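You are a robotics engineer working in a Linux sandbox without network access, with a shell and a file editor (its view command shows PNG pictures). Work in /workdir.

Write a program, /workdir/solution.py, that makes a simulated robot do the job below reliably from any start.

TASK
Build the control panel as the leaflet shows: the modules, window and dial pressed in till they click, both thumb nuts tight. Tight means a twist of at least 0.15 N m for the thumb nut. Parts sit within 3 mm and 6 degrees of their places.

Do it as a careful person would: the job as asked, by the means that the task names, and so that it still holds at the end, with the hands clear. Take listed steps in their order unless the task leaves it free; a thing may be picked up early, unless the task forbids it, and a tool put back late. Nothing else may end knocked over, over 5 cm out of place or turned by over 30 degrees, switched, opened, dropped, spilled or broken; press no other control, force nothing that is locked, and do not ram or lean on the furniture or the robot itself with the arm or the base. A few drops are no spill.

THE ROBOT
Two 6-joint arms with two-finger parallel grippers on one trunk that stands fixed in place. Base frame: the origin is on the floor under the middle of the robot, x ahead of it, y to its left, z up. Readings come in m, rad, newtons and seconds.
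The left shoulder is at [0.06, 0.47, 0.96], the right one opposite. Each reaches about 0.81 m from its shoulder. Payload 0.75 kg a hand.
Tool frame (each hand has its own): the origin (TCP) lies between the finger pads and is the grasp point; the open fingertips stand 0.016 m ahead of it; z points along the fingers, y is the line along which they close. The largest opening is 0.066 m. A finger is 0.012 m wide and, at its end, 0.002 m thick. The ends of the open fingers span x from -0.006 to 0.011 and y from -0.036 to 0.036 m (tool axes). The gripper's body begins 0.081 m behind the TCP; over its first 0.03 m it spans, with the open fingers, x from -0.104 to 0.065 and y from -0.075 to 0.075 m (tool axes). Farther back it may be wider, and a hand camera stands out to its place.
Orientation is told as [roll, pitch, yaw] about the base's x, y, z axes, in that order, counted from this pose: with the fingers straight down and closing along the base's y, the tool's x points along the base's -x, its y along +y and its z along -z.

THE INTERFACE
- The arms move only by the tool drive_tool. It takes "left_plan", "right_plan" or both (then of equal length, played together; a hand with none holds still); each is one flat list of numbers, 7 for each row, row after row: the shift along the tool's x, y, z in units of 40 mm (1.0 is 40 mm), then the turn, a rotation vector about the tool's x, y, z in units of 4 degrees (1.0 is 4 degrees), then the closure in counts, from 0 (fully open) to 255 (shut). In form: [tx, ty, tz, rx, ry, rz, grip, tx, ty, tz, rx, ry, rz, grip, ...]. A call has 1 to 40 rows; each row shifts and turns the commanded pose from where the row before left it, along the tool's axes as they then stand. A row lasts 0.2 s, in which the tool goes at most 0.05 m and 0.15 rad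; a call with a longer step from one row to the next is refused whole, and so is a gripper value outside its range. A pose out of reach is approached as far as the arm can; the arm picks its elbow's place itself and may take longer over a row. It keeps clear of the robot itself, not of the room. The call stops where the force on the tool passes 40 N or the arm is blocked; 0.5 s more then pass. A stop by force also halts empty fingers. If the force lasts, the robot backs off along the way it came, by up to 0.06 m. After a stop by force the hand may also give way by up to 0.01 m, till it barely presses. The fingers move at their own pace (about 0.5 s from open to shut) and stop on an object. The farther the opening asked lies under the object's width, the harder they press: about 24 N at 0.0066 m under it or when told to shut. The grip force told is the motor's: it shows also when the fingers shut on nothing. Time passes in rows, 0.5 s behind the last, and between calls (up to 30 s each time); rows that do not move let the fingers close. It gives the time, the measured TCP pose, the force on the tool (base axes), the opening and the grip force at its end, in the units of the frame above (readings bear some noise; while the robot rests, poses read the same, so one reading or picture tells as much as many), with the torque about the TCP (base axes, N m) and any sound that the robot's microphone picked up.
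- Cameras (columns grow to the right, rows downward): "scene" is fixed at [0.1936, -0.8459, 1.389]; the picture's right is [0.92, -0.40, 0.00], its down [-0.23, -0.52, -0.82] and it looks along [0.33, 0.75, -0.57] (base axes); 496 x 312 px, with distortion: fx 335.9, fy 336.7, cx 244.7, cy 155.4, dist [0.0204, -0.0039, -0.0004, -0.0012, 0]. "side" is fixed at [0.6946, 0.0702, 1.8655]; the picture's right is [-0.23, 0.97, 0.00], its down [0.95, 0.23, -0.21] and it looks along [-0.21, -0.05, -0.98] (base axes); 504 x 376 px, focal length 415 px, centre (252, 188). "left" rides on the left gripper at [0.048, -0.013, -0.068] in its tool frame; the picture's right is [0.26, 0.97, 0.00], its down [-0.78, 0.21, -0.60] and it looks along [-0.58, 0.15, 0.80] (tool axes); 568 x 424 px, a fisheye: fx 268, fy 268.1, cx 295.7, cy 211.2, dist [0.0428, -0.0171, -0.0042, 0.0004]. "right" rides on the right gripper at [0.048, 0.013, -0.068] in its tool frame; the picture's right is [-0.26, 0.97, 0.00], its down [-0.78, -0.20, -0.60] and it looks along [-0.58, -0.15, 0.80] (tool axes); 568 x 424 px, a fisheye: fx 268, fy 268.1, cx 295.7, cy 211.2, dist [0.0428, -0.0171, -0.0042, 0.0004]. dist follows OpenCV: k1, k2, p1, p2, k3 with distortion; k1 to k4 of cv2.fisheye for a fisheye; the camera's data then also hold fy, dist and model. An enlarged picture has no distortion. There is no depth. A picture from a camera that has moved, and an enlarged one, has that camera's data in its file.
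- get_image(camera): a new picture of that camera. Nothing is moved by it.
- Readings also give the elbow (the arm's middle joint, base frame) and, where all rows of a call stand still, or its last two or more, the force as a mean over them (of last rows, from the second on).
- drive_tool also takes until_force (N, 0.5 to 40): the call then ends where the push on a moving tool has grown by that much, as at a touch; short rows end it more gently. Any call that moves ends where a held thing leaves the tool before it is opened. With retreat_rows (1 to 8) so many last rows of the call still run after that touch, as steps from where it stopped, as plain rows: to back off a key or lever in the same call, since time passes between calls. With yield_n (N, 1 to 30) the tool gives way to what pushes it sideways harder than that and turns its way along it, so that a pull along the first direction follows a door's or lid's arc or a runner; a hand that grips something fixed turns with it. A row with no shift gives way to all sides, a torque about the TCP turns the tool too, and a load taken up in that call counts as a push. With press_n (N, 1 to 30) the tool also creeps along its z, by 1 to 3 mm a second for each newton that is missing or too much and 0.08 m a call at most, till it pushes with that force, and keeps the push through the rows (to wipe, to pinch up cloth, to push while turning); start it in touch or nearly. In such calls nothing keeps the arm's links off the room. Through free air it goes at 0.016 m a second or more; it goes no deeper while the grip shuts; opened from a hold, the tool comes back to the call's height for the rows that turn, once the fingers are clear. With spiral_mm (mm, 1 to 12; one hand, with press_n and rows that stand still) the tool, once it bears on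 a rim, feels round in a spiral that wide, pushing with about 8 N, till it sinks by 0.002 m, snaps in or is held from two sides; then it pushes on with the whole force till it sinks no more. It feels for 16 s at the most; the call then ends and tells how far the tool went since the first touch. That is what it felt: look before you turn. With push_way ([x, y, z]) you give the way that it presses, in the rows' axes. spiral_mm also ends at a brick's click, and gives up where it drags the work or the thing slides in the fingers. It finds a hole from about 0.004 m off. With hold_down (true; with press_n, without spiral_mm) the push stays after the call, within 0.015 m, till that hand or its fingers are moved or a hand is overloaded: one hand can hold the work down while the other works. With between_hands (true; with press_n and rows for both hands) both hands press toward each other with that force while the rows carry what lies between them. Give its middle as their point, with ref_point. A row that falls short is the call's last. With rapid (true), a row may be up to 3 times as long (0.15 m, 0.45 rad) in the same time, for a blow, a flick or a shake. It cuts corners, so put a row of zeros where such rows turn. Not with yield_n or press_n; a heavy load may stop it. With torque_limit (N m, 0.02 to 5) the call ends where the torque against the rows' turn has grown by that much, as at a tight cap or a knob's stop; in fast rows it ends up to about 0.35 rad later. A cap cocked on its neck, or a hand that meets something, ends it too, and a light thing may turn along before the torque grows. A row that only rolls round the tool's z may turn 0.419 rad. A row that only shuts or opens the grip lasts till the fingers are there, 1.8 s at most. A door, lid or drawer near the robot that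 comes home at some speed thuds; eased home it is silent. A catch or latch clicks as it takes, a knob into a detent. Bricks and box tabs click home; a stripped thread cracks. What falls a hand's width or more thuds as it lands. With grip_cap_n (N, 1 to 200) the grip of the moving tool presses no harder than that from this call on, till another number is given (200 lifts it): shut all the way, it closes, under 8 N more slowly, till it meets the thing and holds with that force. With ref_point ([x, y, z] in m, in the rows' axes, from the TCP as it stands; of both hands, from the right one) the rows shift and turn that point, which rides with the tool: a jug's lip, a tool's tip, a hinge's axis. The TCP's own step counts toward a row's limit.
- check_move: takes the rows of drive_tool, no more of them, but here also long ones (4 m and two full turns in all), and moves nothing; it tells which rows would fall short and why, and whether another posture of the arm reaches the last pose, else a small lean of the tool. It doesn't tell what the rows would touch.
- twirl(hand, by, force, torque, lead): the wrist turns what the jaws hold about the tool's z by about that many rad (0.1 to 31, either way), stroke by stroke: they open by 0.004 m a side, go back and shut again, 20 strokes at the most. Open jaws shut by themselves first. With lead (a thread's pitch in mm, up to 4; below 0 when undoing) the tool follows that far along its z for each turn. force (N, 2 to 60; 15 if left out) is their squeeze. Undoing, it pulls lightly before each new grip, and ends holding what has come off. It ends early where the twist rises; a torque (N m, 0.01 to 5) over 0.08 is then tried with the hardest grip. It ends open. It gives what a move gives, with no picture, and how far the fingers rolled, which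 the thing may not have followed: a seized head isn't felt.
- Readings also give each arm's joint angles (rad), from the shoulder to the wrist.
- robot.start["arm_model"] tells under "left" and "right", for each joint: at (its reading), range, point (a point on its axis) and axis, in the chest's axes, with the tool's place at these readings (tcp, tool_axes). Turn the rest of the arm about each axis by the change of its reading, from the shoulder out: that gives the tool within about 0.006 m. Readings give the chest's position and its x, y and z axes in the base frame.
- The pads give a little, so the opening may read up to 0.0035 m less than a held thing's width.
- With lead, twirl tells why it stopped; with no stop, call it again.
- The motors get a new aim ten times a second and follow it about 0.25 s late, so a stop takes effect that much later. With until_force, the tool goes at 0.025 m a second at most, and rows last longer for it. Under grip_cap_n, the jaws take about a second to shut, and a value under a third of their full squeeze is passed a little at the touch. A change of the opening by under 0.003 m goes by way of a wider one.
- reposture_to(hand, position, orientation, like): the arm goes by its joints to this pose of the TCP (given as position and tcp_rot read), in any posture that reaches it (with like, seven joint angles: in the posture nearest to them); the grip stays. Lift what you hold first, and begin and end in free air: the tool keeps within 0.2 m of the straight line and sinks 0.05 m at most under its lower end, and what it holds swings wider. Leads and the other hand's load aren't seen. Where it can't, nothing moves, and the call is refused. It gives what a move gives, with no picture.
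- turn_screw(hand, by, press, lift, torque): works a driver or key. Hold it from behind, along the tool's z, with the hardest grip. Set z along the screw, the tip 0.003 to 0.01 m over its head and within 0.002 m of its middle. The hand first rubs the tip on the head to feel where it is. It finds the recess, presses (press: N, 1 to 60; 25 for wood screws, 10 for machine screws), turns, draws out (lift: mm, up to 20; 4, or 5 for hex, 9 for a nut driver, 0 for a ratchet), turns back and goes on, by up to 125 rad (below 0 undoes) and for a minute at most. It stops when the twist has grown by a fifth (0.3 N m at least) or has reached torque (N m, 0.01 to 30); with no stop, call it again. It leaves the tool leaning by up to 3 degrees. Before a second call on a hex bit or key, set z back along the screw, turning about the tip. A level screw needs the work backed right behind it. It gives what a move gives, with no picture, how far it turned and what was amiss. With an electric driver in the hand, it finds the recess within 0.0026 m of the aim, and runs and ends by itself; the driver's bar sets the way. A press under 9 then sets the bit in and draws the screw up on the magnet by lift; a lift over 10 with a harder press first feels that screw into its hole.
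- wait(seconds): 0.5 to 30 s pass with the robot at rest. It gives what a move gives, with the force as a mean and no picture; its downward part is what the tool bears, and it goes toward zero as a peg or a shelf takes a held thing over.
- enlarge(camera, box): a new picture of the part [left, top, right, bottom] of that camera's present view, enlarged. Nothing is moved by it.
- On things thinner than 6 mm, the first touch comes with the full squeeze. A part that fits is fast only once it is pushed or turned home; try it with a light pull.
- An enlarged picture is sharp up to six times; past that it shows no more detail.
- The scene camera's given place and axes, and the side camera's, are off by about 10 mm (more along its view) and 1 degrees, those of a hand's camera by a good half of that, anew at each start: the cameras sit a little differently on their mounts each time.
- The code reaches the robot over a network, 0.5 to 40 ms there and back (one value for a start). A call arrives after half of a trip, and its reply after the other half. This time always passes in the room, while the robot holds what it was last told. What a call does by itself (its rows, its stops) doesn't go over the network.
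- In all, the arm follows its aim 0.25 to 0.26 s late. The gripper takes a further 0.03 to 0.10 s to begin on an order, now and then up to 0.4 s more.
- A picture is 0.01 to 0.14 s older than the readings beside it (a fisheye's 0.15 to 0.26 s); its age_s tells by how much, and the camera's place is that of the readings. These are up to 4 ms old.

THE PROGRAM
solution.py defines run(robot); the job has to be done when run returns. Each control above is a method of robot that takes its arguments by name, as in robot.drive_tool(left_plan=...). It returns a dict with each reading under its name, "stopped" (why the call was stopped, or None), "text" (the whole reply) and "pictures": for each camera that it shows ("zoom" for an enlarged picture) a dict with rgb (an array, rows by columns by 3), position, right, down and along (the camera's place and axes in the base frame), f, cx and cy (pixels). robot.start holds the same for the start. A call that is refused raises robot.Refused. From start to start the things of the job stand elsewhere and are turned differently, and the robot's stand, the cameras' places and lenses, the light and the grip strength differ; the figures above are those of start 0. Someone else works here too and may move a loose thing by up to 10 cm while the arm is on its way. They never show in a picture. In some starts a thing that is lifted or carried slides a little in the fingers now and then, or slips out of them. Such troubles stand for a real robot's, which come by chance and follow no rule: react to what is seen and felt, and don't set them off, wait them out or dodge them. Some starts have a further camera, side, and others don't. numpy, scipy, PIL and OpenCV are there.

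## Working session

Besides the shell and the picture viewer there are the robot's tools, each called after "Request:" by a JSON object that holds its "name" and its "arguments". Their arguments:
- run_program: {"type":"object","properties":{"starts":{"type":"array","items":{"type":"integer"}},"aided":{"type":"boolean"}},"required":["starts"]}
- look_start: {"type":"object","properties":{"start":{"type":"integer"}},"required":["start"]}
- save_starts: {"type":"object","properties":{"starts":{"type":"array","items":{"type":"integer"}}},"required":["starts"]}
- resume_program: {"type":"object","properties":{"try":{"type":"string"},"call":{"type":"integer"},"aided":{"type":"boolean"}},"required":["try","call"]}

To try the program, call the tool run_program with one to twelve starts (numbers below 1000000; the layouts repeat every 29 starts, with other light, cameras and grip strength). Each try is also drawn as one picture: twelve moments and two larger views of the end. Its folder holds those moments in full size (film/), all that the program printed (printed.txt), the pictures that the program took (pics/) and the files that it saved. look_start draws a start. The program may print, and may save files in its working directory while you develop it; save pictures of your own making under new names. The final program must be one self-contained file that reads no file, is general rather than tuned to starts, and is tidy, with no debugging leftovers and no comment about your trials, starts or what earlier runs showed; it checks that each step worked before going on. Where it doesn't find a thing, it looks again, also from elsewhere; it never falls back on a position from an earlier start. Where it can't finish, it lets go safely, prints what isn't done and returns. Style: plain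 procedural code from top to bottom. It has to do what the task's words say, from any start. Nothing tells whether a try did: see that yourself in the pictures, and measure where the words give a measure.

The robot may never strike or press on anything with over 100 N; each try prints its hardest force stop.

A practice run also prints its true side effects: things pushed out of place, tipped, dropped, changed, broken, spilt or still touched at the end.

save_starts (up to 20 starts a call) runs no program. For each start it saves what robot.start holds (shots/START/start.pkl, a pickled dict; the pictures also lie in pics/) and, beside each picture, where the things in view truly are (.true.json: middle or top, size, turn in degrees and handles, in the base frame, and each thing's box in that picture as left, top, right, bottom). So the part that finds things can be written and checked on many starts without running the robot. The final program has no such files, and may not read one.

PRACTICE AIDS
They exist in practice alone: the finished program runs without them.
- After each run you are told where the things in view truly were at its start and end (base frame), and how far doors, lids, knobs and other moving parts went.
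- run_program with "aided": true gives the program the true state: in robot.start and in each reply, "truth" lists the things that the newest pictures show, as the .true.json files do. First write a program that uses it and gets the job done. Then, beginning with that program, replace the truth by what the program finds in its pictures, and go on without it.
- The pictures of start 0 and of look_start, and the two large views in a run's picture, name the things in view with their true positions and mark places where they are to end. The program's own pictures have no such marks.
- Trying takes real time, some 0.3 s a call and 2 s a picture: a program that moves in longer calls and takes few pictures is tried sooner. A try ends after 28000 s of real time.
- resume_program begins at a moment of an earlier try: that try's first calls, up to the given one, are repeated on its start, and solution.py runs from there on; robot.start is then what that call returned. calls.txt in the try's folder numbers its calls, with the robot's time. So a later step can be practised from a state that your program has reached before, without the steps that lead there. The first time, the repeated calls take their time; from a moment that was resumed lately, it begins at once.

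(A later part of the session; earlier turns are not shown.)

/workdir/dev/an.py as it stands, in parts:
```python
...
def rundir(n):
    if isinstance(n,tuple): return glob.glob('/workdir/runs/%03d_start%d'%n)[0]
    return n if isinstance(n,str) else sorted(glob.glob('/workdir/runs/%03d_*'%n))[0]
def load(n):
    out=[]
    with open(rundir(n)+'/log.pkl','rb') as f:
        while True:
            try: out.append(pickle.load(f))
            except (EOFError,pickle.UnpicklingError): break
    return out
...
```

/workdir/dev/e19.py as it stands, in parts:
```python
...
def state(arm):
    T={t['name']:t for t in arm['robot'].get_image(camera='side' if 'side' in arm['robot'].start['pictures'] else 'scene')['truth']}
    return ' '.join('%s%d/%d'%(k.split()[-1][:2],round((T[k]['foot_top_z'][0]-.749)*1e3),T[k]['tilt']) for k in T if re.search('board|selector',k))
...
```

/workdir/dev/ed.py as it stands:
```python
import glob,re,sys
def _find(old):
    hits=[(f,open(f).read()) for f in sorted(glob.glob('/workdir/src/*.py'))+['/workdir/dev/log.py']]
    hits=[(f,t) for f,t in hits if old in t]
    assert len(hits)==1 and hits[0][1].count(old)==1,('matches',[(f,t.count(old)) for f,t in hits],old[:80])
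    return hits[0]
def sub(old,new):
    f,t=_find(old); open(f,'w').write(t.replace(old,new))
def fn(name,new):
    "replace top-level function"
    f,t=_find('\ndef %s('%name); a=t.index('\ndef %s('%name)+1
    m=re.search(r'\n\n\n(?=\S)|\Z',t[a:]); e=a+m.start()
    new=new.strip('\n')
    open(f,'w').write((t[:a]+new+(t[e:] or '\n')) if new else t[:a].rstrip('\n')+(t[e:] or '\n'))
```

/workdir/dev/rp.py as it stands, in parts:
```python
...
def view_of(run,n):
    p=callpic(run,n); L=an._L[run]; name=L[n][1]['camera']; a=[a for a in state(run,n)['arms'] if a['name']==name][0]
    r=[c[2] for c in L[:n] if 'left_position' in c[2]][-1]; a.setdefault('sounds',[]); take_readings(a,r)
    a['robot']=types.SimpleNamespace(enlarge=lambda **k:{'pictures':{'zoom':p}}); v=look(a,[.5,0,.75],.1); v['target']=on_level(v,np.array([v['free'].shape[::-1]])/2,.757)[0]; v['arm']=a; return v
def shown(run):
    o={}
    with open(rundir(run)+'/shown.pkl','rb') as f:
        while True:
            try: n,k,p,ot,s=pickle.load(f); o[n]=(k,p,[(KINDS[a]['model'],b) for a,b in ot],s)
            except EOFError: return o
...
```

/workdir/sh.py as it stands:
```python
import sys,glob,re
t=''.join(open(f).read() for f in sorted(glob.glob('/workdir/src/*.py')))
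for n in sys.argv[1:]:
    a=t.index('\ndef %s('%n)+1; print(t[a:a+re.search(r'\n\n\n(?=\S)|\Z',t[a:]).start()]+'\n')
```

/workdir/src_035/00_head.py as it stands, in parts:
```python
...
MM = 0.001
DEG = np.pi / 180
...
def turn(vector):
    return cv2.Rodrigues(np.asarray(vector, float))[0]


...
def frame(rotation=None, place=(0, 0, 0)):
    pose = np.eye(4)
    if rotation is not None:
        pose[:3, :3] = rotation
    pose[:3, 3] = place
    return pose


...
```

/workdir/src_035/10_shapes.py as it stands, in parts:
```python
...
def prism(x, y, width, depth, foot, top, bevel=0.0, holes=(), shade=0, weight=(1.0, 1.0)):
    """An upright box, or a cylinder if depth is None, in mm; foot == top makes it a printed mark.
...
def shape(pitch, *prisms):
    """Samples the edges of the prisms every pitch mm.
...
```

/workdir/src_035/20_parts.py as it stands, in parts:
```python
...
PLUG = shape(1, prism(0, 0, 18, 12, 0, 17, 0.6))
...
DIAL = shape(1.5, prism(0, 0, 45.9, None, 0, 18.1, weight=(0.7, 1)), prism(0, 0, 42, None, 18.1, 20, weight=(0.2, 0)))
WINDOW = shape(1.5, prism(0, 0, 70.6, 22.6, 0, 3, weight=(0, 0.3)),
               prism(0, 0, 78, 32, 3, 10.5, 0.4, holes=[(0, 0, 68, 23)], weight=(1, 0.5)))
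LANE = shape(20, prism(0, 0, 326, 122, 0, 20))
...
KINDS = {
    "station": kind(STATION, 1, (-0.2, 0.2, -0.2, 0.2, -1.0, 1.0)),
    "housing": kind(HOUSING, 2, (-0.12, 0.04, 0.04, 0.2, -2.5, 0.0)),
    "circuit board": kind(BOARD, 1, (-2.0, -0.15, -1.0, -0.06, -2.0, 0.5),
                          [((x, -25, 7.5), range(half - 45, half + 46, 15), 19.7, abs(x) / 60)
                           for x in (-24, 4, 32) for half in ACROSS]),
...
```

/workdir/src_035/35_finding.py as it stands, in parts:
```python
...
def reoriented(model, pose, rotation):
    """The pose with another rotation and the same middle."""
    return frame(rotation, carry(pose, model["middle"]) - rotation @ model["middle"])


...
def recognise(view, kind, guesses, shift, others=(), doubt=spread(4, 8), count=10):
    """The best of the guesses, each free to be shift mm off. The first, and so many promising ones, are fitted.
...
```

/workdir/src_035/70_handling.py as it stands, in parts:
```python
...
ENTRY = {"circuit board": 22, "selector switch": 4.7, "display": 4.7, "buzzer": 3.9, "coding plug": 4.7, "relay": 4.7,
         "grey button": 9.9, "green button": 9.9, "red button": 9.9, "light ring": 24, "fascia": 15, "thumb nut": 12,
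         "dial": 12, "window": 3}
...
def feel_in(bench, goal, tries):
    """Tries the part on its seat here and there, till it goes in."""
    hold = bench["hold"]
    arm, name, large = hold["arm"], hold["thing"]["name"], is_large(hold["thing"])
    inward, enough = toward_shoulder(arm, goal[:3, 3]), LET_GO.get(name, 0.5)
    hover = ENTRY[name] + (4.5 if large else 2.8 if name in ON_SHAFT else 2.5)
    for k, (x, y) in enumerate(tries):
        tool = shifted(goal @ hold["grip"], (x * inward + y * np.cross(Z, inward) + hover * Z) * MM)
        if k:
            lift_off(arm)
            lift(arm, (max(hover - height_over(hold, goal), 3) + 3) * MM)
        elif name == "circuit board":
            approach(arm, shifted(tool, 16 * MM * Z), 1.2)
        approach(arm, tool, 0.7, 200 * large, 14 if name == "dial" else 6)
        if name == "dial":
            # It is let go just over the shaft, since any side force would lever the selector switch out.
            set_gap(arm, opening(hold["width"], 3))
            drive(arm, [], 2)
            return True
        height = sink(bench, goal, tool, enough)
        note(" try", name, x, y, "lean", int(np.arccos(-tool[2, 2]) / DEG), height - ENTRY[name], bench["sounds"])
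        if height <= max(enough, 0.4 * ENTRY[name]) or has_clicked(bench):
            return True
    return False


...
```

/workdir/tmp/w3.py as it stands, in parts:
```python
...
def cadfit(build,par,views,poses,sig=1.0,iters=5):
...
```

View /workdir/tmp/a.png

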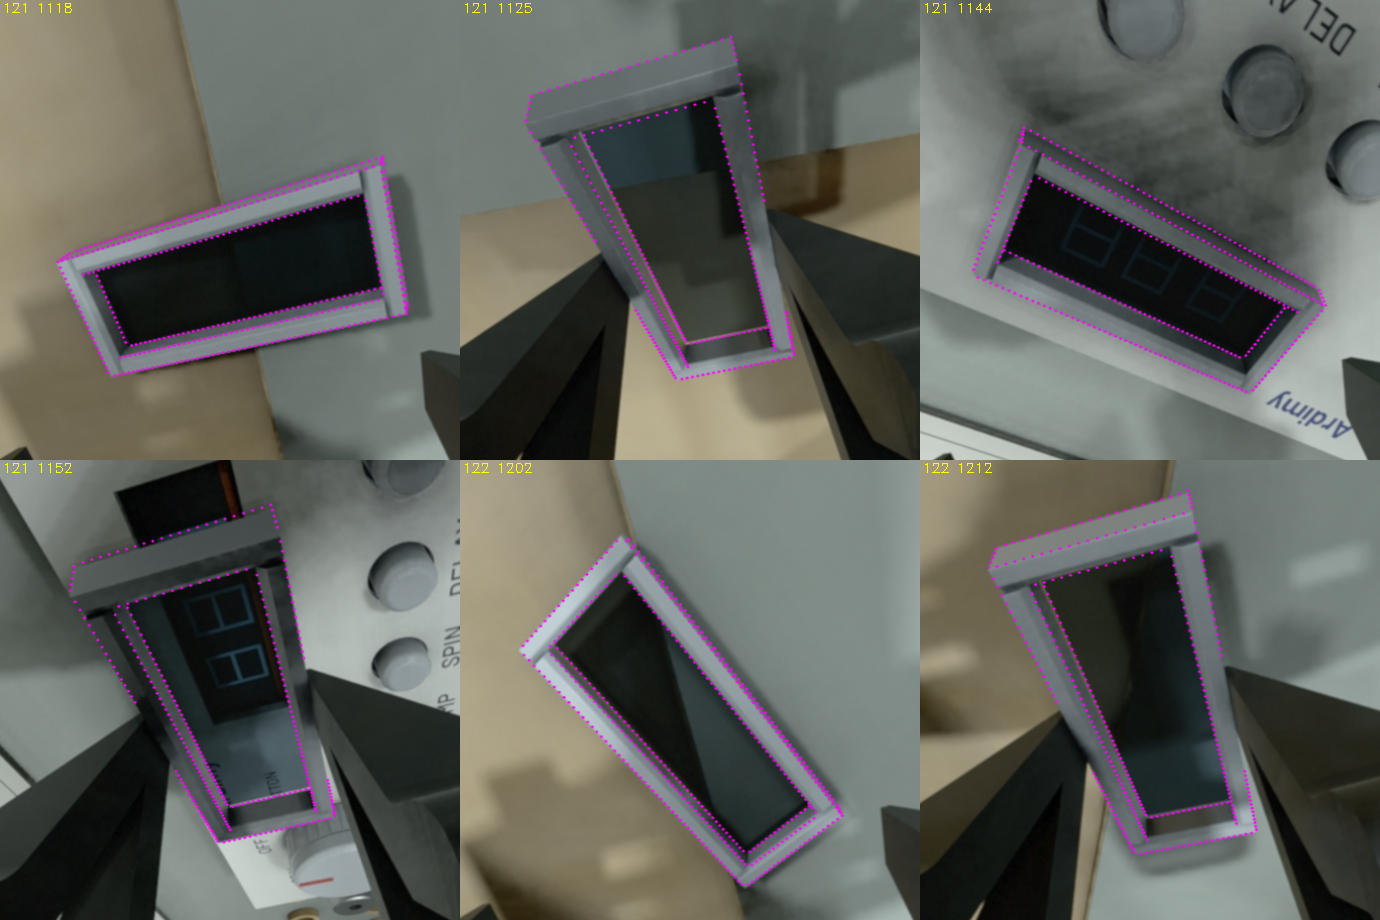

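```bash
cd /workdir; sed -i '/^m=build(); K/,$d' tmp/w3.py; cat > tmp/w4.py <<'E'
exec(open('tmp/w3.py').read())
def build(L=80,W=32,l=72,w=23,foot=3,h=10,c=1.0,top=11):
    return shape(1.5,prism(0,0,L,W,foot,h,holes=[(0,0,l,w)],weight=(0.7,1)),prism(0,0,L-2*c,W-2*c,h,top,holes=[(0,0,l+2*c,w+2*c)],weight=(0.3,0)))
m=build(); K=dict(KINDS['window'],model=m)
R=[recognise(v,K,[p@frame(None,x*MM*X+z*MM*Z) for x in (0,-3,3) for z in (0,-3,3)],6,ot) for s,n,v,p,ot,sc in V]
print([int(100*r[0]) for r in R])
P=[r[1] for r in R]
par=cadfit(build,dict(W=32,l=72,w=23,h=10,c=1.0,top=11),[x[2] for x in V],P)
models={'old':WINDOW,'two':build(**par),'one':shape(1.5,prism(0,0,80,32,3,10.8,holes=[(0,0,71.7,22.8)]))}
for name,m in models.items():
    K=dict(KINDS['window'],model=m); S=[];F=[];Q=[]
    for (s,n,v,p,ot,sc),p in zip(V,P):
        sc,q=recognise(v,K,[p@frame(None,z*MM*Z) for z in (0,-3,3)],6,ot); S.append(sc); b=state((35,s),n)
        L=[l for l in open('runs/035_start%d/notes.txt'%s) if l.startswith('%d '%n)][0].split()[1]
        h=(q[2,3]-b['station'][2,3])/MM
        if L!='hold': (F if h<15 else Q).append((round(h,1),round(np.arccos(q[2,2])/DEG,1)))
    print(name,np.mean(S).round(2),np.min(S).round(2),'\n',np.array(F).T,'\n',np.array(Q).T)
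E
python3 tmp/w4.py
```

```text
[73, 73, 57, 66, 72, 72, 63, 64, 69, 72, 76, 74, 59, 68, 72, 71, 72, 69, 57, 61, 61, 63, 72, 71, 77, 69, 60, 66, 65, 75, 58, 66, 61, 74, 70, 75, 70, 56, 55, 75, 65]
W=32.31, l=71.98, w=23.11, h=10.36, c=0.57, top=11.32 0.677 0.55
W=32.33, l=71.78, w=23.10, h=10.39, c=0.28, top=11.25 0.722 0.57
W=32.18, l=71.53, w=23.00, h=10.30, c=0.06, top=10.92 0.785 0.62
W=32.12, l=71.36, w=23.04, h=10.27, c=-0.04, top=10.75 0.829 0.65
W=32.06, l=71.36, w=23.12, h=10.25, c=-0.10, top=10.75 0.84 0.67
old 0.74 0.61 
 [[ 2.5  0.9 -3.  -2.2 -2.3 -3.2  2.4 -0.4 -2.5  0.5 -0.2  0.9  4.2 -1.4]
 [10.   2.2  9.7  2.9  6.8  8.   3.6  1.1 18.6  0.5  1.   5.2  2.9  7.4]] 
 [[33.5 31.9 28.7 30.3 37.2 31.8 34.4 30.9]
 [ 4.7  1.4  0.8  1.5  2.1  3.7  3.1  1. ]]
two 0.85 0.74 
 [[-1.6  0.5 -4.  -2.7 -4.8 -4.5 -0.8 -1.1 -2.1 -0.6 -1.1  0.9  1.1 -2.9]
 [13.2  1.   8.3  2.1  9.3  9.1  0.8  0.5 18.7  0.8  0.3  1.6  1.5  9.3]] 
 [[30.2 31.1 29.1 29.9 30.6 31.3 30.4 31. ]
 [ 2.2  1.2  1.5  0.5  0.6  2.7  1.9  1.1]]
one 0.81 0.52 
 [[-0.7  1.7 -3.7 -1.6 -3.6 -4.3  0.5 -0.   2.   0.3 -0.4  2.   2.5 -2.4]
 [14.   0.8  8.5  3.4 10.   8.4  0.9  1.1  0.9  1.   0.6  2.2  2.3  9.4]] 
 [[29.9 31.8 23.2 30.1 30.5 32.1 30.1 30.5]
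 [ 0.6  0.4  7.5  1.6  2.1  3.   1.9  2.8]]
```

```bash
cd /workdir; cat > tmp/w5.py <<'E'
exec(open('tmp/w3.py').read())
V=pickle.load(open('tmp/win.pkl','rb'))
pane=prism(0,0,70.6,22.6,0,3,weight=(0,0))
models={'a':shape(1.5,pane,prism(0,0,80,32,3,10.6,holes=[(0,0,71.3,23)])),
'b':shape(1.5,pane,prism(0,0,80.2,32.1,3.1,11,holes=[(0,0,71.5,22.8)])),
'c':shape(1.5,pane,prism(0,0,80,32,3,10.3,holes=[(0,0,71,23)]))}
for name,m in models.items():
    K=dict(KINDS['window'],model=m); S=[];F=[];Q=[]
    for (s,n,v,p,ot,sc) in V:
        sc,q=recognise(v,K,[p@frame(None,z*MM*Z) for z in (0,-3,3,-6)],9,ot); S.append(sc); b=state((35,s),n)
        L=[l for l in open('runs/035_start%d/notes.txt'%s) if l.startswith('%d '%n)][0].split()[1]
        h=(q[2,3]-b['station'][2,3])/MM
        if L!='hold': (F if h<15 else Q).append((round(h,1),round(np.arccos(q[2,2])/DEG,1)))
    F=np.array(F);F=F[F[:,1]<4]
    print(name,np.mean(S).round(3),np.sort(S)[:4].round(2)*100,len(F),F.mean(0),F.std(0),'\n',np.array(Q).T)
E
python3 tmp/w5.py
```

```text
a 0.807 [58. 62. 67. 69.] 18 [0.6 0.7] [1.2 0.6] 
 [[30.5 31.4 30.1 31.8 25.3 29.3 30.1 30.4 31.  30.9 32.2 31.2 32.  30.7 32.8 31.2]
 [ 0.8  2.1  0.4  1.   5.5  0.8  1.5  0.7  5.9  0.7  1.1  2.3  2.8  0.9  0.6  1.5]]
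b 0.813 [59. 60. 66. 66.] 18 [0.1 1.3] [1.2 0.6] 
 [[29.6 30.9 29.1 31.2 28.5 24.8 29.6 29.8 31.7 30.4 31.7 30.6 31.6 30.2 32.4 30.6]
 [ 0.8  1.1  1.4  0.1  2.2  7.5  0.3  1.6  2.   2.2  0.6  2.9  2.7  1.3  1.4  2.4]]
c 0.801 [62. 64. 64. 66.] 17 [0.8 0.7] [1.1 0.5] 
 [[31.  31.8 30.8 32.3 30.  24.3 30.5 31.2 31.2 31.5 32.6 31.8 32.3 31.9 33.3 31.5]
 [ 1.4  2.5  0.9  1.6  1.2  5.5  1.6  0.7  5.8  0.2  1.4  2.2  2.9  0.8  0.3  0.9]]
```

```bash
cd /workdir/dev; python3 - <<'E'
from ed import *
sub('''WINDOW = shape(1.5, prism(0, 0, 70.6, 22.6, 0, 3, weight=(0, 0.3)),
               prism(0, 0, 78, 32, 3, 10.5, 0.4, holes=[(0, 0, 68, 23)], weight=(1, 0.5)))''','''WINDOW = shape(1.5, prism(0, 0, 70, 22, 0, 3, weight=(0, 0)), prism(0, 0, 80, 32, 3, 10.7, holes=[(0, 0, 71.4, 23)]))''')
sub('max(enough, 0.4 * ENTRY[name])','max(enough, 0.4 * ENTRY[name], 1.75)')
E
cd ..; rm tmp/win.pkl; for s in 139; do echo == $s; awk '/STEP 1 /{f=1} /STEP 2 /{f=0} /STEP 5 /{f=1} /STEP 6/{f=0} f' runs/035_start$s/notes.txt | grep -vE "approach|gap|hover| down | hold " | sed 's/  */ /g' | cut -c1-140; done
```

```text
== 139
139 STEP 1 selector switch 0 call 139 t=217 cpu=65
139 slide panel right 0.33 0.14 [-60. 0. 0.] [-33.4 0.2 0. 0. -0. -11.1]
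142 panel 0.88 [-0.3 0.2 0.7 -0.1 -0.1 -0. ]
151 panel 0.93 [-0.3 -0.4 0. -0. -0.1 0.2]
151 slid panel [-58.5 -2.2 -0. ] [-0.2 2.3 -0.7 -0.1 -0.2 -0.5]
155 examine selector switch left 0.92 [2.6 7.2 1.2] tilt 28.75 foot -7.55
158 examine selector switch left 0.87 [1.9 7.2 1.4] tilt 28.38 foot -7.33
158 plan left 2.19 lean 15.93 width 28.00 stretch 507.40
161 TROUBLE the selector switch isn't where it was
162 STEP 1 selector switch 1 call 162 t=254 cpu=71
165 examine selector switch left 0.35 [ 5.6 11.2 -6.8] tilt 101.62 foot -4.52
168 examine selector switch left 0.32 [ 3.9 -5.3 -6.6] tilt 64.61 foot -11.98
171 examine selector switch left 0.29 [ -4. -2.9 -17.1] tilt 110.32 foot -12.50
174 examine selector switch left 0.40 [ -4.2 4.6 -13.3] tilt 136.66 foot -10.68
180 search selector switch 2.26 [670.8 485.7 764.3]
183 examine selector switch left 0.90 [ 1. 0.8 -0.3] tilt 0.47 foot -6.60
183 plan left 2.71 lean 19.71 width 6.00 stretch 543.69
190 seat cost 1.08 detour 6.04
194 panel 0.87 [ 0.2 1.5 0.1 0. -0.2 -0. ]
209 TEXT heard: snap
209 try selector switch 0 0 lean 20 -4.51 ['due', 'snap']
212 STEP 1 selector switch 2 call 212 t=331 cpu=89
212 DONE selector switch ['due', 'snap']
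367 STEP 5 relay 0 call 367 t=525 cpu=99
371 examine relay left 0.91 [ 0.3 -1.3 -0.1] tilt 1.64 foot -0.12
371 plan left 5.22 lean 26.93 width 20.00 stretch 569.42
383 seat cost 14.12 detour 6.99
391 STEP 5 relay 1 call 391 t=556 cpu=100
394 examine relay left 0.98 [-1. -0.4 -0. ] tilt 1.56 foot 1.76
394 plan left 3.59 lean 26.56 width 20.00 stretch 512.48
404 seat cost 1000.00 detour 7.36
412 STEP 5 relay 2 call 412 t=580 cpu=101
415 examine relay left 0.94 [-0.7 -0.2 -0.5] tilt 0.50 foot -0.54
415 plan left 3.48 lean 25.49 width 20.00 stretch 545.01
425 seat cost 5.43 detour 6.89
429 panel 0.86 [ 0.3 0.2 0.6 -0.1 -0.1 -0.1]
441 try relay 0 0 lean 25 -1.58 ['due']
461 try relay 1.70 0 lean 25 -1.70 ['due']
473 try relay -1.70 0 lean 25 -0.65 ['due']
477 panel 0.83 [-0.9 -0.4 -0.5 0. -0. 1.1]
486 try relay 0 0 lean 25 -1.43 ['due']
500 try relay 0.80 1.70 lean 25 -1.80 ['due']
511 try relay 0.80 -1.70 lean 25 -0.36 ['due']
522 try relay 3.30 0 lean 25 -1.71 ['due']
526 panel 0.82 [-3.2 2.2 -0.1 0.1 -0. 1.6]
536 try relay -1 1.70 lean 25 -1.75 ['due']
549 try relay -1 -1.70 lean 25 -0.59 ['due']
569 try relay -3.30 0 lean 25 -0.48 ['due']
580 try relay 2.60 1.70 lean 25 -1.66 ['due']
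592 try relay 2.60 -1.70 lean 25 -0.47 ['due']
592 TROUBLE the relay doesn't go into its seat
600 STEP 5 relay 3 call 600 t=825 cpu=104
603 examine relay left 0.97 [-1.1 0.1 0.8] tilt 1.56 foot 2.22
603 plan left 2.41 lean 21.50 width 20.00 stretch 525.69
615 seat cost 2.81 detour 5.46
619 panel 0.86 [-3.2 -0.8 0.1 0. -0. 1.4]
630 TEXT heard: snap
630 try relay 0 0 lean 19 -5.14 ['due', 'snap']
633 STEP 5 relay 4 call 633 t=861 cpu=106
633 DONE relay ['due', 'snap']
```

```bash
cd /workdir; cat src/45_planning.py
```

```text
# ---------------------------------------------------------------- room to move

CELL = 1.5 * MM
MAP_CORNER = np.array([0.1, -0.9])
MAP_SPOTS = MAP_CORNER + CELL * np.moveaxis(np.mgrid[:600, :1200], 0, -1)
PAD = np.array([3, 0, 12.5]) * MM
# Corners of a finger in the tool's frame, y counted from its pad: at its tip, then farther back.
FINGER = np.array([[-1.06, 0, 14.85], [9.0, 0, 14.85], [8.8, 2.1, 14.85], [-1.06, 2.1, 14.85],
                   [-13.5, 3.4, -20], [16, 3.4, -20], [15.7, 17.6, -20], [-13.5, 17.6, -20]]) * MM
FINGER_SKIN = np.array([point for ring in np.linspace(FINGER[:4], 1.5 * FINGER[4:] - 0.5 * FINGER[:4], 17) for k in range(4)
                        for point in np.linspace(ring[k], ring[k - 1], 2 + int(np.abs(ring[k] - ring[k - 1]).max() / 0.0045))[1:]])
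KNUCKLE = np.array([[-13.5, 3.4, -20], [16, 3.4, -20], [19, 14, -26], [19, 45, -26], [27, 45, -42],
                    [27, 12, -42], [-26, 7, -55], [22, 7, -55], [-20, 45, -55]]) * MM
PALM = np.array([(x, y, z) for x, z in ((-104, -81), (-110, -111), (-40, -81), (65, -81), (75, -111))
                 for y in (-75, -45, -15, 15, 45, 75)] + [(60, -15, -62), (60, 15, -62)]) * MM


def pivoted(vector):
    """A turn about the point between the pads, in the tool's frame."""
    return frame(turn(vector), PAD - turn(vector) @ PAD)


def on_finger(points, side, gap):
    return (points + gap / 2 * Y) * [1, side, 1]


def hand_points(gap):
    """Points on the outside of the hand, in the tool's frame."""
    return np.vstack([on_finger(FINGER_SKIN, -1, gap), on_finger(FINGER_SKIN, 1, gap), PALM])


def cells(points):
    index = np.round((points[..., :2] - MAP_CORNER) / CELL).astype(int).clip(0, np.array(MAP_SPOTS.shape[:2]) - 1)
    return index[..., 0], index[..., 1]


def stamp(heights, model, pose):
    """Raises a map of heights by a model."""
    rows, columns = cells(carry(pose, model["corners"]))
    box = np.s_[rows.min():rows.max() + 1, columns.min():columns.max() + 1]
    tops = top_heights(model, pose, MAP_SPOTS[box].reshape(-1, 2))
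    heights[box] = np.maximum(heights[box], tops.reshape(heights[box].shape))


def height_map(bench, without=()):
    """The heights of the bench and of all that is known to lie on it, apart from the given things."""
    heights = bench["fixtures"].copy()
    for thing in bench["things"]:
        if thing["pose"] is not None and not any(thing is other for other in without):
            stamp(heights, thing["model"], thing["pose"])
    return heights


def widened(heights, margin):
    size = 2 * round(margin * MM / CELL) + 1
    return cv2.dilate(heights, cv2.getStructuringElement(cv2.MORPH_ELLIPSE, (size, size)))


def danger_zones(heights):
    """Maps to keep above, each with the cost of a millimetre below it."""
    return [(heights, 2.0), (widened(heights, 3), 0.35), (widened(heights, 7.5), 0.08)]


def crowding(zones, tool, gap):
    """The cost of the hand's nearness to other things."""
    points = carry(tool, hand_points(gap))
    points[-len(PALM):, 2] -= 5 * MM
    index = cells(points)
    return sum(cost * np.clip((heights[index] - points[:, 2]).max() / MM, 0, 6 + 10 * cost) for heights, cost in zones)


# ---------------------------------------------------------------- planning grips and stopovers

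STOPOVER_COST = 2.5
HOPELESS = 1e3


def strain(arm, tools, shifts=np.zeros(3)):
    """The cost of holding the tool at each of these poses, moved by the shifts."""
    side, along = tools[..., :3, 0], tools[..., :3, 2]
    wrist = tools[..., :3, 3] - TOOL_LENGTH * along - arm["shoulder"] + shifts
    span = np.hypot(wrist[..., 0], wrist[..., 1])
    length = np.hypot(span, wrist[..., 2])
    rise, crook = np.arctan2(wrist[..., 2], span), np.arccos(np.minimum(length / ARM_LENGTH, 1))
    forearm = wrist * (np.cos(rise - crook) / span)[..., None]
    forearm[..., 2] = np.sin(rise - crook)
    bend = np.arccos((forearm * along).sum(-1).clip(-1, 1)) / DEG
    roll = np.abs(np.arctan2((forearm * tools[..., :3, 1]).sum(-1), -(forearm * side).sum(-1))) / DEG
    lean = np.arccos((-along[..., 2]).clip(-1, 1)) / DEG
    excess = ((length - 0.574) / 0.012, (0.26 - span) / 0.025, (18 - (rise + crook) / DEG) / 3, (35 - bend) / 10,
              (bend - 105) / 7, (roll - 135) / 10, np.minimum(0.19 - wrist[..., 0], -0.02 - wrist[..., 2]) / 0.015,
              (0.16 - np.linalg.norm(from_rack(arm, tools, shifts), axis=-1)) / 0.01)
    return (lean / 25) ** 2 + (roll / 220) ** 2 + sum(np.maximum(e, 0) ** 4 for e in excess)


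def grips_of(thing):
    """All ways to grip a thing: the tool's poses in its frame, and the widths and drawbacks."""
    tools, details = [], []
    for middle, yaws, width, drawback in thing["pinches"]:
        for yaw in yaws:
            for pitch in np.arange(-180, 180, 10 if len(yaws) > 2 else 5):
                rotation = turn(Z * yaw * DEG) @ turn(Y * pitch * DEG) @ TOOL_DOWN
                tools.append(frame(rotation, np.array(middle) * MM - rotation @ PAD))
                details.append((width * MM, drawback))
    return np.array(tools), *np.transpose(details)


def stopovers(bench, thing, heights):
    """Where the thing could be put down: for each of some poses, the shifts that give room, and their costs."""
    model, station = thing["model"], bench["station"]
    large = model["radius"] > 0.1
    x, y = np.mgrid[-0.4:0.41:0.03, -0.2:0.09:0.03].reshape(2, -1)
    spots = np.vstack([carry(station, np.c_[x, y, 0 * x]), thing["origin"][:3, 3]])
    floor, heights = bench["fixtures"] if large else ground(station, MAP_SPOTS), heights.copy()
    for pose in bench["lane"]:
        stamp(heights, LANE, pose)
    free = (heights < floor + MM) & (heights < station[2, 3] + 0.012) & (large | (floor > station[2, 3] - MM))
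    room = cv2.distanceTransform(free.astype(np.uint8), cv2.DIST_L2, 3) * CELL
    upright = thing["origin"][2, 2] > 0.7
    result = []
    for up in [Z] if upright else [Z, X, -X, Y, -Y][:5 if thing["folds"] == 1 else 4 if thing["folds"] else 2]:
        for yaw in np.arange(0, 1 if up[2] and len(thing["alike"]) >= 24 else 360, 15) * DEG + yaw_of(thing["origin"]):
            pose = resting(model, turn(Z * yaw) @ upward(up), np.zeros(2), 0)
            low, high = model["corners"][[0, -1]]
            body = np.stack(np.meshgrid(*map(np.linspace, low, high, (model["size"] / 0.009).astype(int) + 2)), -1)
            index = cells(spots[:, None] + carry(pose, body.reshape(-1, 3)))
            margins = room[index].min(1)
            shifts = np.c_[spots[:, :2], floor[index].max(1)]
            costs = ((0.008 if large else 0.016) / (margins + 1e-4)) ** 2
            costs += 3 * (floor[index] < station[2, 3] - MM).mean(1) + 2 * (model["size"] @ np.abs(up) > 0.04)
            if (costs < 4).any():
                result.append((pose, shifts[costs < 4], costs[costs < 4]))
    return result


def opening(width, play):
    return min(width + 2 * play * MM, FULL_GAP)


def seating_costs(arm, thing, goals, grips, widths, zones):
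    """For each grip the cost of bringing the thing to the handiest of the goals, and which one that is."""
    tools = goals[:, None] @ grips
    costs = 1.5 * strain(arm, tools)
    for i, j in np.argwhere(costs < 15):
        costs[i, j] += crowding(zones, shifted(tools[i, j], 2.5 * MM * Z), opening(widths[j], 2))
        if ENTRY[thing["name"]] < 5:
            costs[i, j] += 2 * crowding(zones[:1], shifted(tools[i, j], 0.5 * MM * Z), widths[j])
    return np.where(costs < 15, costs, HOPELESS).min(0), costs.argmin(0)


def plan_route(bench, thing, goals):
    """The cheapest way to get the thing to a goal, by way of stopovers where one grip can't do it.

    Gives the first grip, and the stopovers with what it costs to go on from each.
    """
    arms, heights = bench["arms"], height_map(bench, [thing])
    zones = danger_zones(heights)
    grips, widths, drawbacks = grips_of(thing)
    some_goals = goals if len(goals) < 24 else goals[:1]
    onward = np.array([seating_costs(arm, thing, some_goals, grips, widths, zones)[0] for arm in arms]) + drawbacks
    stops = []
    for pose, shifts, costs in stopovers(bench, thing, heights):
        tools = pose @ grips
        usable = np.flatnonzero((tools[:, 2, :3] @ PALM.T).min(1) + tools[:, 2, 3] > 3 * MM)
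        holding = np.array([strain(arm, tools[usable], shifts[:, None]) for arm in arms])
        if len(usable):
            stops.append({"pose": pose, "shifts": shifts, "costs": costs, "usable": usable, "holding": holding})
    for _ in range(4):
        for stop in stops:
            usable, holding = stop["usable"], stop["holding"]
            stop["onward"] = (holding + onward[:, None, usable]).min((0, 2)) + stop["costs"] + STOPOVER_COST
            through = (holding + stop["onward"][:, None]).min(1) + drawbacks[usable]
            onward[:, usable] = np.minimum(onward[:, usable], through)
    return best_grip(bench, thing, onward, danger_zones(height_map(bench)) if is_large(thing) else zones), stops


def best_grip(bench, thing, onward, zones):
    """The cheapest grip on the thing as it lies. Where need be the hand is canted, and the thing gives way."""
    grips, widths, _ = grips_of(thing)
    cants = np.arange(-30, 31, 7.5)
    tools = thing["pose"] @ grips[:, None] @ np.array([pivoted(X * cant * DEG) for cant in cants])
    costs = np.array([strain(arm, tools) for arm in bench["arms"]]) + onward[..., None] + np.abs(cants) / 5
    best = {"cost": HOPELESS}
    for k, i, j in np.transpose(np.unravel_index(np.argsort(costs, axis=None)[:1500], costs.shape)):
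        if costs[k, i, j] > best["cost"]:
            break
        failures = sum(np.exp(-np.sum((tools[i, j, :3, :3] - tried) ** 2) / 0.3) for tried in thing["failed"])
        for play, drawback in ((8, 0), (4.5, 0.5)):
            gap = opening(widths[i], play)
            for rise in (0, 2):
                tool = shifted(tools[i, j], rise * MM * Z)
                cost = costs[k, i, j] + 2 * failures + drawback + rise / 3 + crowding(zones, tool, gap)
                if cost < best["cost"]:
                    best = {"cost": cost, "arm": bench["arms"][k], "reach": inverse(thing["pose"]) @ tool,
                            "grip": grips[i], "width": widths[i], "gap": gap}
    return best


def best_stopover(bench, hold):
    """The cheapest stopover for the thing in the hand: its cost and the thing's pose there."""
    thing, options = hold["thing"], []
    for stop in hold["stops"]:
        poses = stop["pose"] @ thing["alike"][::1 + thing["reversible"]]
        costs = strain(hold["arm"], poses @ hold["grip"], stop["shifts"][:, None]) + stop["onward"][:, None]
        options += [(costs[i, j], shifted(poses[j], stop["shifts"][i])) for i, j in enumerate(costs.argmin(1))]
    zones, gap = danger_zones(height_map(bench, [thing])), opening(hold["width"], 5)
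    options = [(cost + crowding(zones, pose @ hold["grip"], gap), pose)
               for cost, pose in sorted(options, key=lambda o: o[0])[:300]]
    return min(options, key=lambda o: o[0], default=(HOPELESS, thing["origin"]))
```

```bash
cd /workdir; grep -l crack runs/0*/notes.txt | head; grep -h "heard" runs/03[2-5]*/notes.txt | sed 's/.*heard/heard/' | cut -c1-40 | sort | uniq -c; grep -E "TRUE.*tilt (1[0-9][0-9]|9[0-9]) " runs/0*/notes.txt | cut -c6-110 | head -20; for r in 032_start58 032_start83 032_start71 032_start75 032_start68; do echo $r; grep -E "TRUE (coding|relay|grey|red|buzz)" runs/$r/notes.txt | sed 's/housing.*//; s/  */ /g' | tr '\n' '|' | cut -c1-700; echo; done
```

```text
     35 heard: pop
    243 heard: snap
027_start0/notes.txt:318    TRUE coding plug [126.2 -26.8] foot 12.00 yaw -4.00 tilt 95 housing [0.534, -
027_start0/notes.txt:332    TRUE coding plug [125.3 -27.9] foot 12.00 yaw -25.00 tilt 92 housing [0.532, 
027_start0/notes.txt:345    TRUE coding plug [125.3 -27.9] foot 12.00 yaw -20.00 tilt 93 housing [0.532, 
032_start58/notes.txt:304    TRUE coding plug [124. -27.7] foot 10.00 yaw 176.00 tilt 90 housing [0.532, 
032_start58/notes.txt:358    TRUE coding plug [124.1 -28.7] foot 10.00 yaw 176.00 tilt 90 housing [0.532,
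032_start58/notes.txt:417    TRUE coding plug [124. -27.7] foot 10.00 yaw 177.00 tilt 90 housing [0.532, 
032_start58
260 TRUE buzzer [-54. -28.9] foot 10.00 yaw 234.00 tilt 0 |304 TRUE coding plug [124. -27.7] foot 10.00 yaw 176.00 tilt 90 |358 TRUE coding plug [124.1 -28.7] foot 10.00 yaw 176.00 tilt 90 |417 TRUE coding plug [124. -27.7] foot 10.00 yaw 177.00 tilt 90 |446 TRUE coding plug [124. -27.7] foot 10.00 yaw 1.00 tilt 0 |492 TRUE relay [-122. 26.8] foot 10.00 yaw 1.00 tilt 0 |519 TRUE relay [-121.6 -26.1] foot 11.00 yaw 179.00 tilt 0 |571 TRUE grey button [-23.6 -25.4] foot 10.00 yaw -6.00 tilt 0 |627 TRUE grey button [ 4.4 -24.9] foot 10.00 yaw -20.00 tilt 0 |678 TRUE grey button [ 33.4 -23.4] foot 10.00 yaw 12.00 tilt 0 |734 TRUE grey button [ 60.4 -23.9] foot 10.00 yaw 102.00 tilt 0 |828 TRUE r

032_start83
209 TRUE buzzer [-54.1 -28.8] foot 10.00 yaw 132.00 tilt 0 |249 TRUE coding plug [124.2 -27.4] foot 10.00 yaw 0.00 tilt 0 |280 TRUE relay [-123.2 27.5] foot 10.00 yaw -1.00 tilt 0 |309 TRUE relay [-122.4 -26.6] foot 10.00 yaw 0.00 tilt 0 |339 TRUE grey button [-24.4 -23.8] foot 10.00 yaw 255.00 tilt 0 |368 TRUE grey button [ 3.7 -23.8] foot 10.00 yaw 153.00 tilt 0 |393 TRUE grey button [ 31.2 -24.4] foot 10.00 yaw 172.00 tilt 0 |440 TRUE grey button [ 59.4 -24.9] foot 10.00 yaw 217.00 tilt 0 |517 TRUE red button [100.7 22.1] foot 10.00 yaw 267.00 tilt 0 |

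032_start71
202 TRUE buzzer [-55. -28.] foot 10.00 yaw 135.00 tilt 0 |242 TRUE coding plug [124. -28.] foot 10.00 yaw 1.00 tilt 0 |288 TRUE relay [-122. 27.] foot 10.00 yaw 0.00 tilt 0 |337 TRUE relay [-122. -28.] foot 11.00 yaw 181.00 tilt 0 |400 TRUE grey button [-23. -26.] foot 10.00 yaw 101.00 tilt 0 |453 TRUE grey button [ 4. -25.] foot 10.00 yaw 74.00 tilt 0 |502 TRUE grey button [ 32. -25.] foot 10.00 yaw 215.00 tilt 0 |551 TRUE grey button [ 59. -25.] foot 10.00 yaw 47.00 tilt 0 |627 TRUE red button [99. 23.] foot 10.00 yaw 195.00 tilt 0 |

032_start75
209 TRUE buzzer [-54.2 -27.8] foot 10.00 yaw 189.00 tilt 0 |250 TRUE coding plug [123.3 -28.5] foot 11.00 yaw 0.00 tilt 0 |310 TRUE relay [-122.2 27.5] foot 10.00 yaw 0.00 tilt 0 |335 TRUE relay [-122.4 -26.6] foot 11.00 yaw -1.00 tilt 0 |376 TRUE grey button [-25.4 -23.8] foot 10.00 yaw 41.00 tilt 0 |426 TRUE grey button [ 2.7 -23.9] foot 10.00 yaw 255.00 tilt 0 |473 TRUE grey button [ 30.8 -24.9] foot 10.00 yaw 227.00 tilt 0 |525 TRUE grey button [ 59. -26.] foot 10.00 yaw 29.00 tilt 0 |596 TRUE red button [99.7 22. ] foot 10.00 yaw -1.00 tilt 0 |

032_start68
400 TRUE coding plug [123.7 -28.6] foot 10.00 yaw -1.00 tilt 0 |434 TRUE relay [-122.6 26.6] foot 10.00 yaw 180.00 tilt 0 |467 TRUE relay [-122.7 -27.5] foot 10.00 yaw 1.00 tilt 0 |504 TRUE grey button [-24.7 -25.3] foot 10.00 yaw -61.00 tilt 0 |542 TRUE grey button [ 3.4 -25.9] foot 10.00 yaw 29.00 tilt 0 |592 TRUE grey button [ 32.4 -25.3] foot 10.00 yaw 178.00 tilt 0 |647 TRUE grey button [ 61.4 -25.8] foot 10.00 yaw 166.00 tilt 0 |752 TRUE red button [101.5 21.9] foot 10.00 yaw 130.00 tilt 0 |
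```

```bash
cd /workdir; grep -n '"alike"\|reversible' src/*.py | cut -c1-170; python3 sh.py orientations reoriented resting upward; cat > tmp/p9.py <<'E'
import sys; sys.path.insert(0,'dev')
from rp import *
for run in ((32,58),(35,121),(35,122),(35,124),(35,131)):
    o=[]
    for n,(k,p,ot,sc) in shown(run).items():
        if k==['coding plug']:
            L=[l for l in open(rundir(run)+'/notes.txt') if l.startswith('%d '%n)][0].split()[1]
            v=view_of(run,n); K=KINDS['coding plug']; q=reoriented(PLUG,p,p[:3,:3]@turn(np.pi/2*Y))
            o.append('%d %s z%.1f %d/%d'%(n,L[:3],p[2,2],100*recognise(v,K,[p],2,ot)[0],100*recognise(v,K,[q],2,ot)[0]))
    print(run,' | '.join(o))
E
python3 tmp/p9.py
```

```text
src/20_parts.py:73:def kind(model, folds, colour, pinches=(), ups=(Z,), reversible=False):
src/20_parts.py:78:    ups are the axes that may point upward while it lies about. A reversible thing has no top or bottom.
src/20_parts.py:81:             for flip in [np.eye(3), turn(np.pi * X)][:1 + reversible]]
src/20_parts.py:83:            "reversible": reversible, "alike": np.array([frame(rotation) for rotation in alike])}
src/35_finding.py:152:    for tilt in np.arange(0, 91 if kind["reversible"] or len(kind["ups"]) == 1 else 181, step) * DEG:
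src/35_finding.py:168:    return 0.02 * pose[2, 2] - 0.15 * (pose[2, 2] < (0.6 if len(kind["ups"]) == 1 and not kind["reversible"] else -0.8))
src/45_planning.py:124:        for yaw in np.arange(0, 1 if up[2] and len(thing["alike"]) >= 24 else 360, 15) * DEG + yaw_of(thing["origin"]):
src/45_planning.py:205:        poses = stop["pose"] @ thing["alike"][::1 + thing["reversible"]]
src/60_knowing.py:181:    if thing["reversible"] and pose[2, 2] < 0:
src/60_knowing.py:183:    if len(thing["alike"]) >= 24:
src/60_knowing.py:229:            earlier += [(middle, axis), (middle, -axis)][:1 + (thing["reversible"] or not top_known)]
src/70_handling.py:272:    return np.array([reoriented(thing["model"], goal, (goal @ other)[:3, :3]) for other in thing["alike"]])
src/80_job.py:123:            and np.hypot(*angles[:2]) < (12 if thing["name"] == "dial" else 8) and (angles[2] < 4.5 or len(thing["alike"]) >= 24))
def orientations(kind, step):
    """The ways in which a thing can lie, with its tilt in steps of so many degrees."""
    folds = kind["folds"]
    for tilt in np.arange(0, 91 if kind["reversible"] or len(kind["ups"]) == 1 else 181, step) * DEG:
        on_end = abs(np.sin(tilt)) < 0.01
        sides = [0] if on_end or not folds else np.arange(0, 359 / folds, step / np.sin(tilt)) * DEG
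        yaws = np.arange(0, 359 / (folds or 359) if on_end else 359, 6 if kind["model"]["radius"] > 0.03 else 10) * DEG
        for side in sides:
            for yaw in yaws:
                yield turn(Z * yaw) @ turn(-Y * tilt) @ turn(-Z * side)

def reoriented(model, pose, rotation):
    """The pose with another rotation and the same middle."""
    return frame(rotation, carry(pose, model["middle"]) - rotation @ model["middle"])

def resting(model, rotation, spot, height):
    """The pose of a model so turned, with its middle over the spot and its lowest point at the height."""
    return frame(rotation, [*(spot[:2] - rotation[:2] @ model["middle"]), height - (model["skin"] @ rotation[2]).min()])

def upward(axis):
    """The least turn that brings the axis upright."""
    about = np.cross(axis, Z) + 1e-9 * X
    return turn(about / np.linalg.norm(about) * np.arccos(np.clip(axis[2], -1, 1)))

(32, 58) 262 exa z1.0 72/87 | 264 hov z1.0 71/97 | 268 hol z1.0 77/98 | 270 hol z1.0 89/99 | 277 exa z0.0 86/82 | 279 exa z1.0 99/99 | 282 hov z1.0 85/75 | 286 hol z1.0 86/99 | 288 hol z1.0 93/89 | 306 exa z1.0 92/89 | 309 hov z1.0 93/92 | 338 hov z1.0 70/88 | 342 hol z1.0 73/87 | 344 hol z1.0 76/92 | 360 exa z1.0 85/86 | 363 hov z1.0 82/81 | 392 hov z1.0 86/86 | 399 hol z1.0 75/86 | 401 hol z1.0 83/86 | 419 exa z0.0 96/79 | 421 exa z0.0 77/83 | 424 hov z0.0 97/95 | 429 hol z0.1 80/79 | 431 hol z1.0 98/93
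(35, 121) 240 exa z1.0 97/90 | 243 hov z1.0 85/76 | 247 hol z1.0 78/75 | 250 hol z1.0 90/88 | 258 exa z1.0 87/79 | 262 hov z1.0 82/65 | 266 hol z1.0 93/93 | 269 hol z1.0 95/94
(35, 122) 221 exa z1.0 92/55 | 224 hov z1.0 97/89 | 229 hol z1.0 94/98 | 232 hol z1.0 98/96 | 240 exa z1.0 97/96 | 244 hov z1.0 85/70 | 249 hol z1.0 91/95 | 252 hol z1.0 95/82
(35, 124) 274 exa z1.0 82/66 | 277 hov z1.0 89/88 | 282 hol z1.0 96/98 | 285 hol z1.0 96/95 | 293 exa z1.0 96/77 | 297 hov z1.0 75/70 | 308 hol z1.0 97/96 | 311 hol z1.0 92/91
(35, 131) 246 exa z1.0 91/90 | 249 hov z1.0 85/83 | 253 hol z1.0 95/97 | 256 hol z1.0 90/97 | 264 exa z1.0 91/91 | 268 hov z1.0 91/79 | 273 hol z1.0 96/89 | 276 hol z1.0 95/68
```

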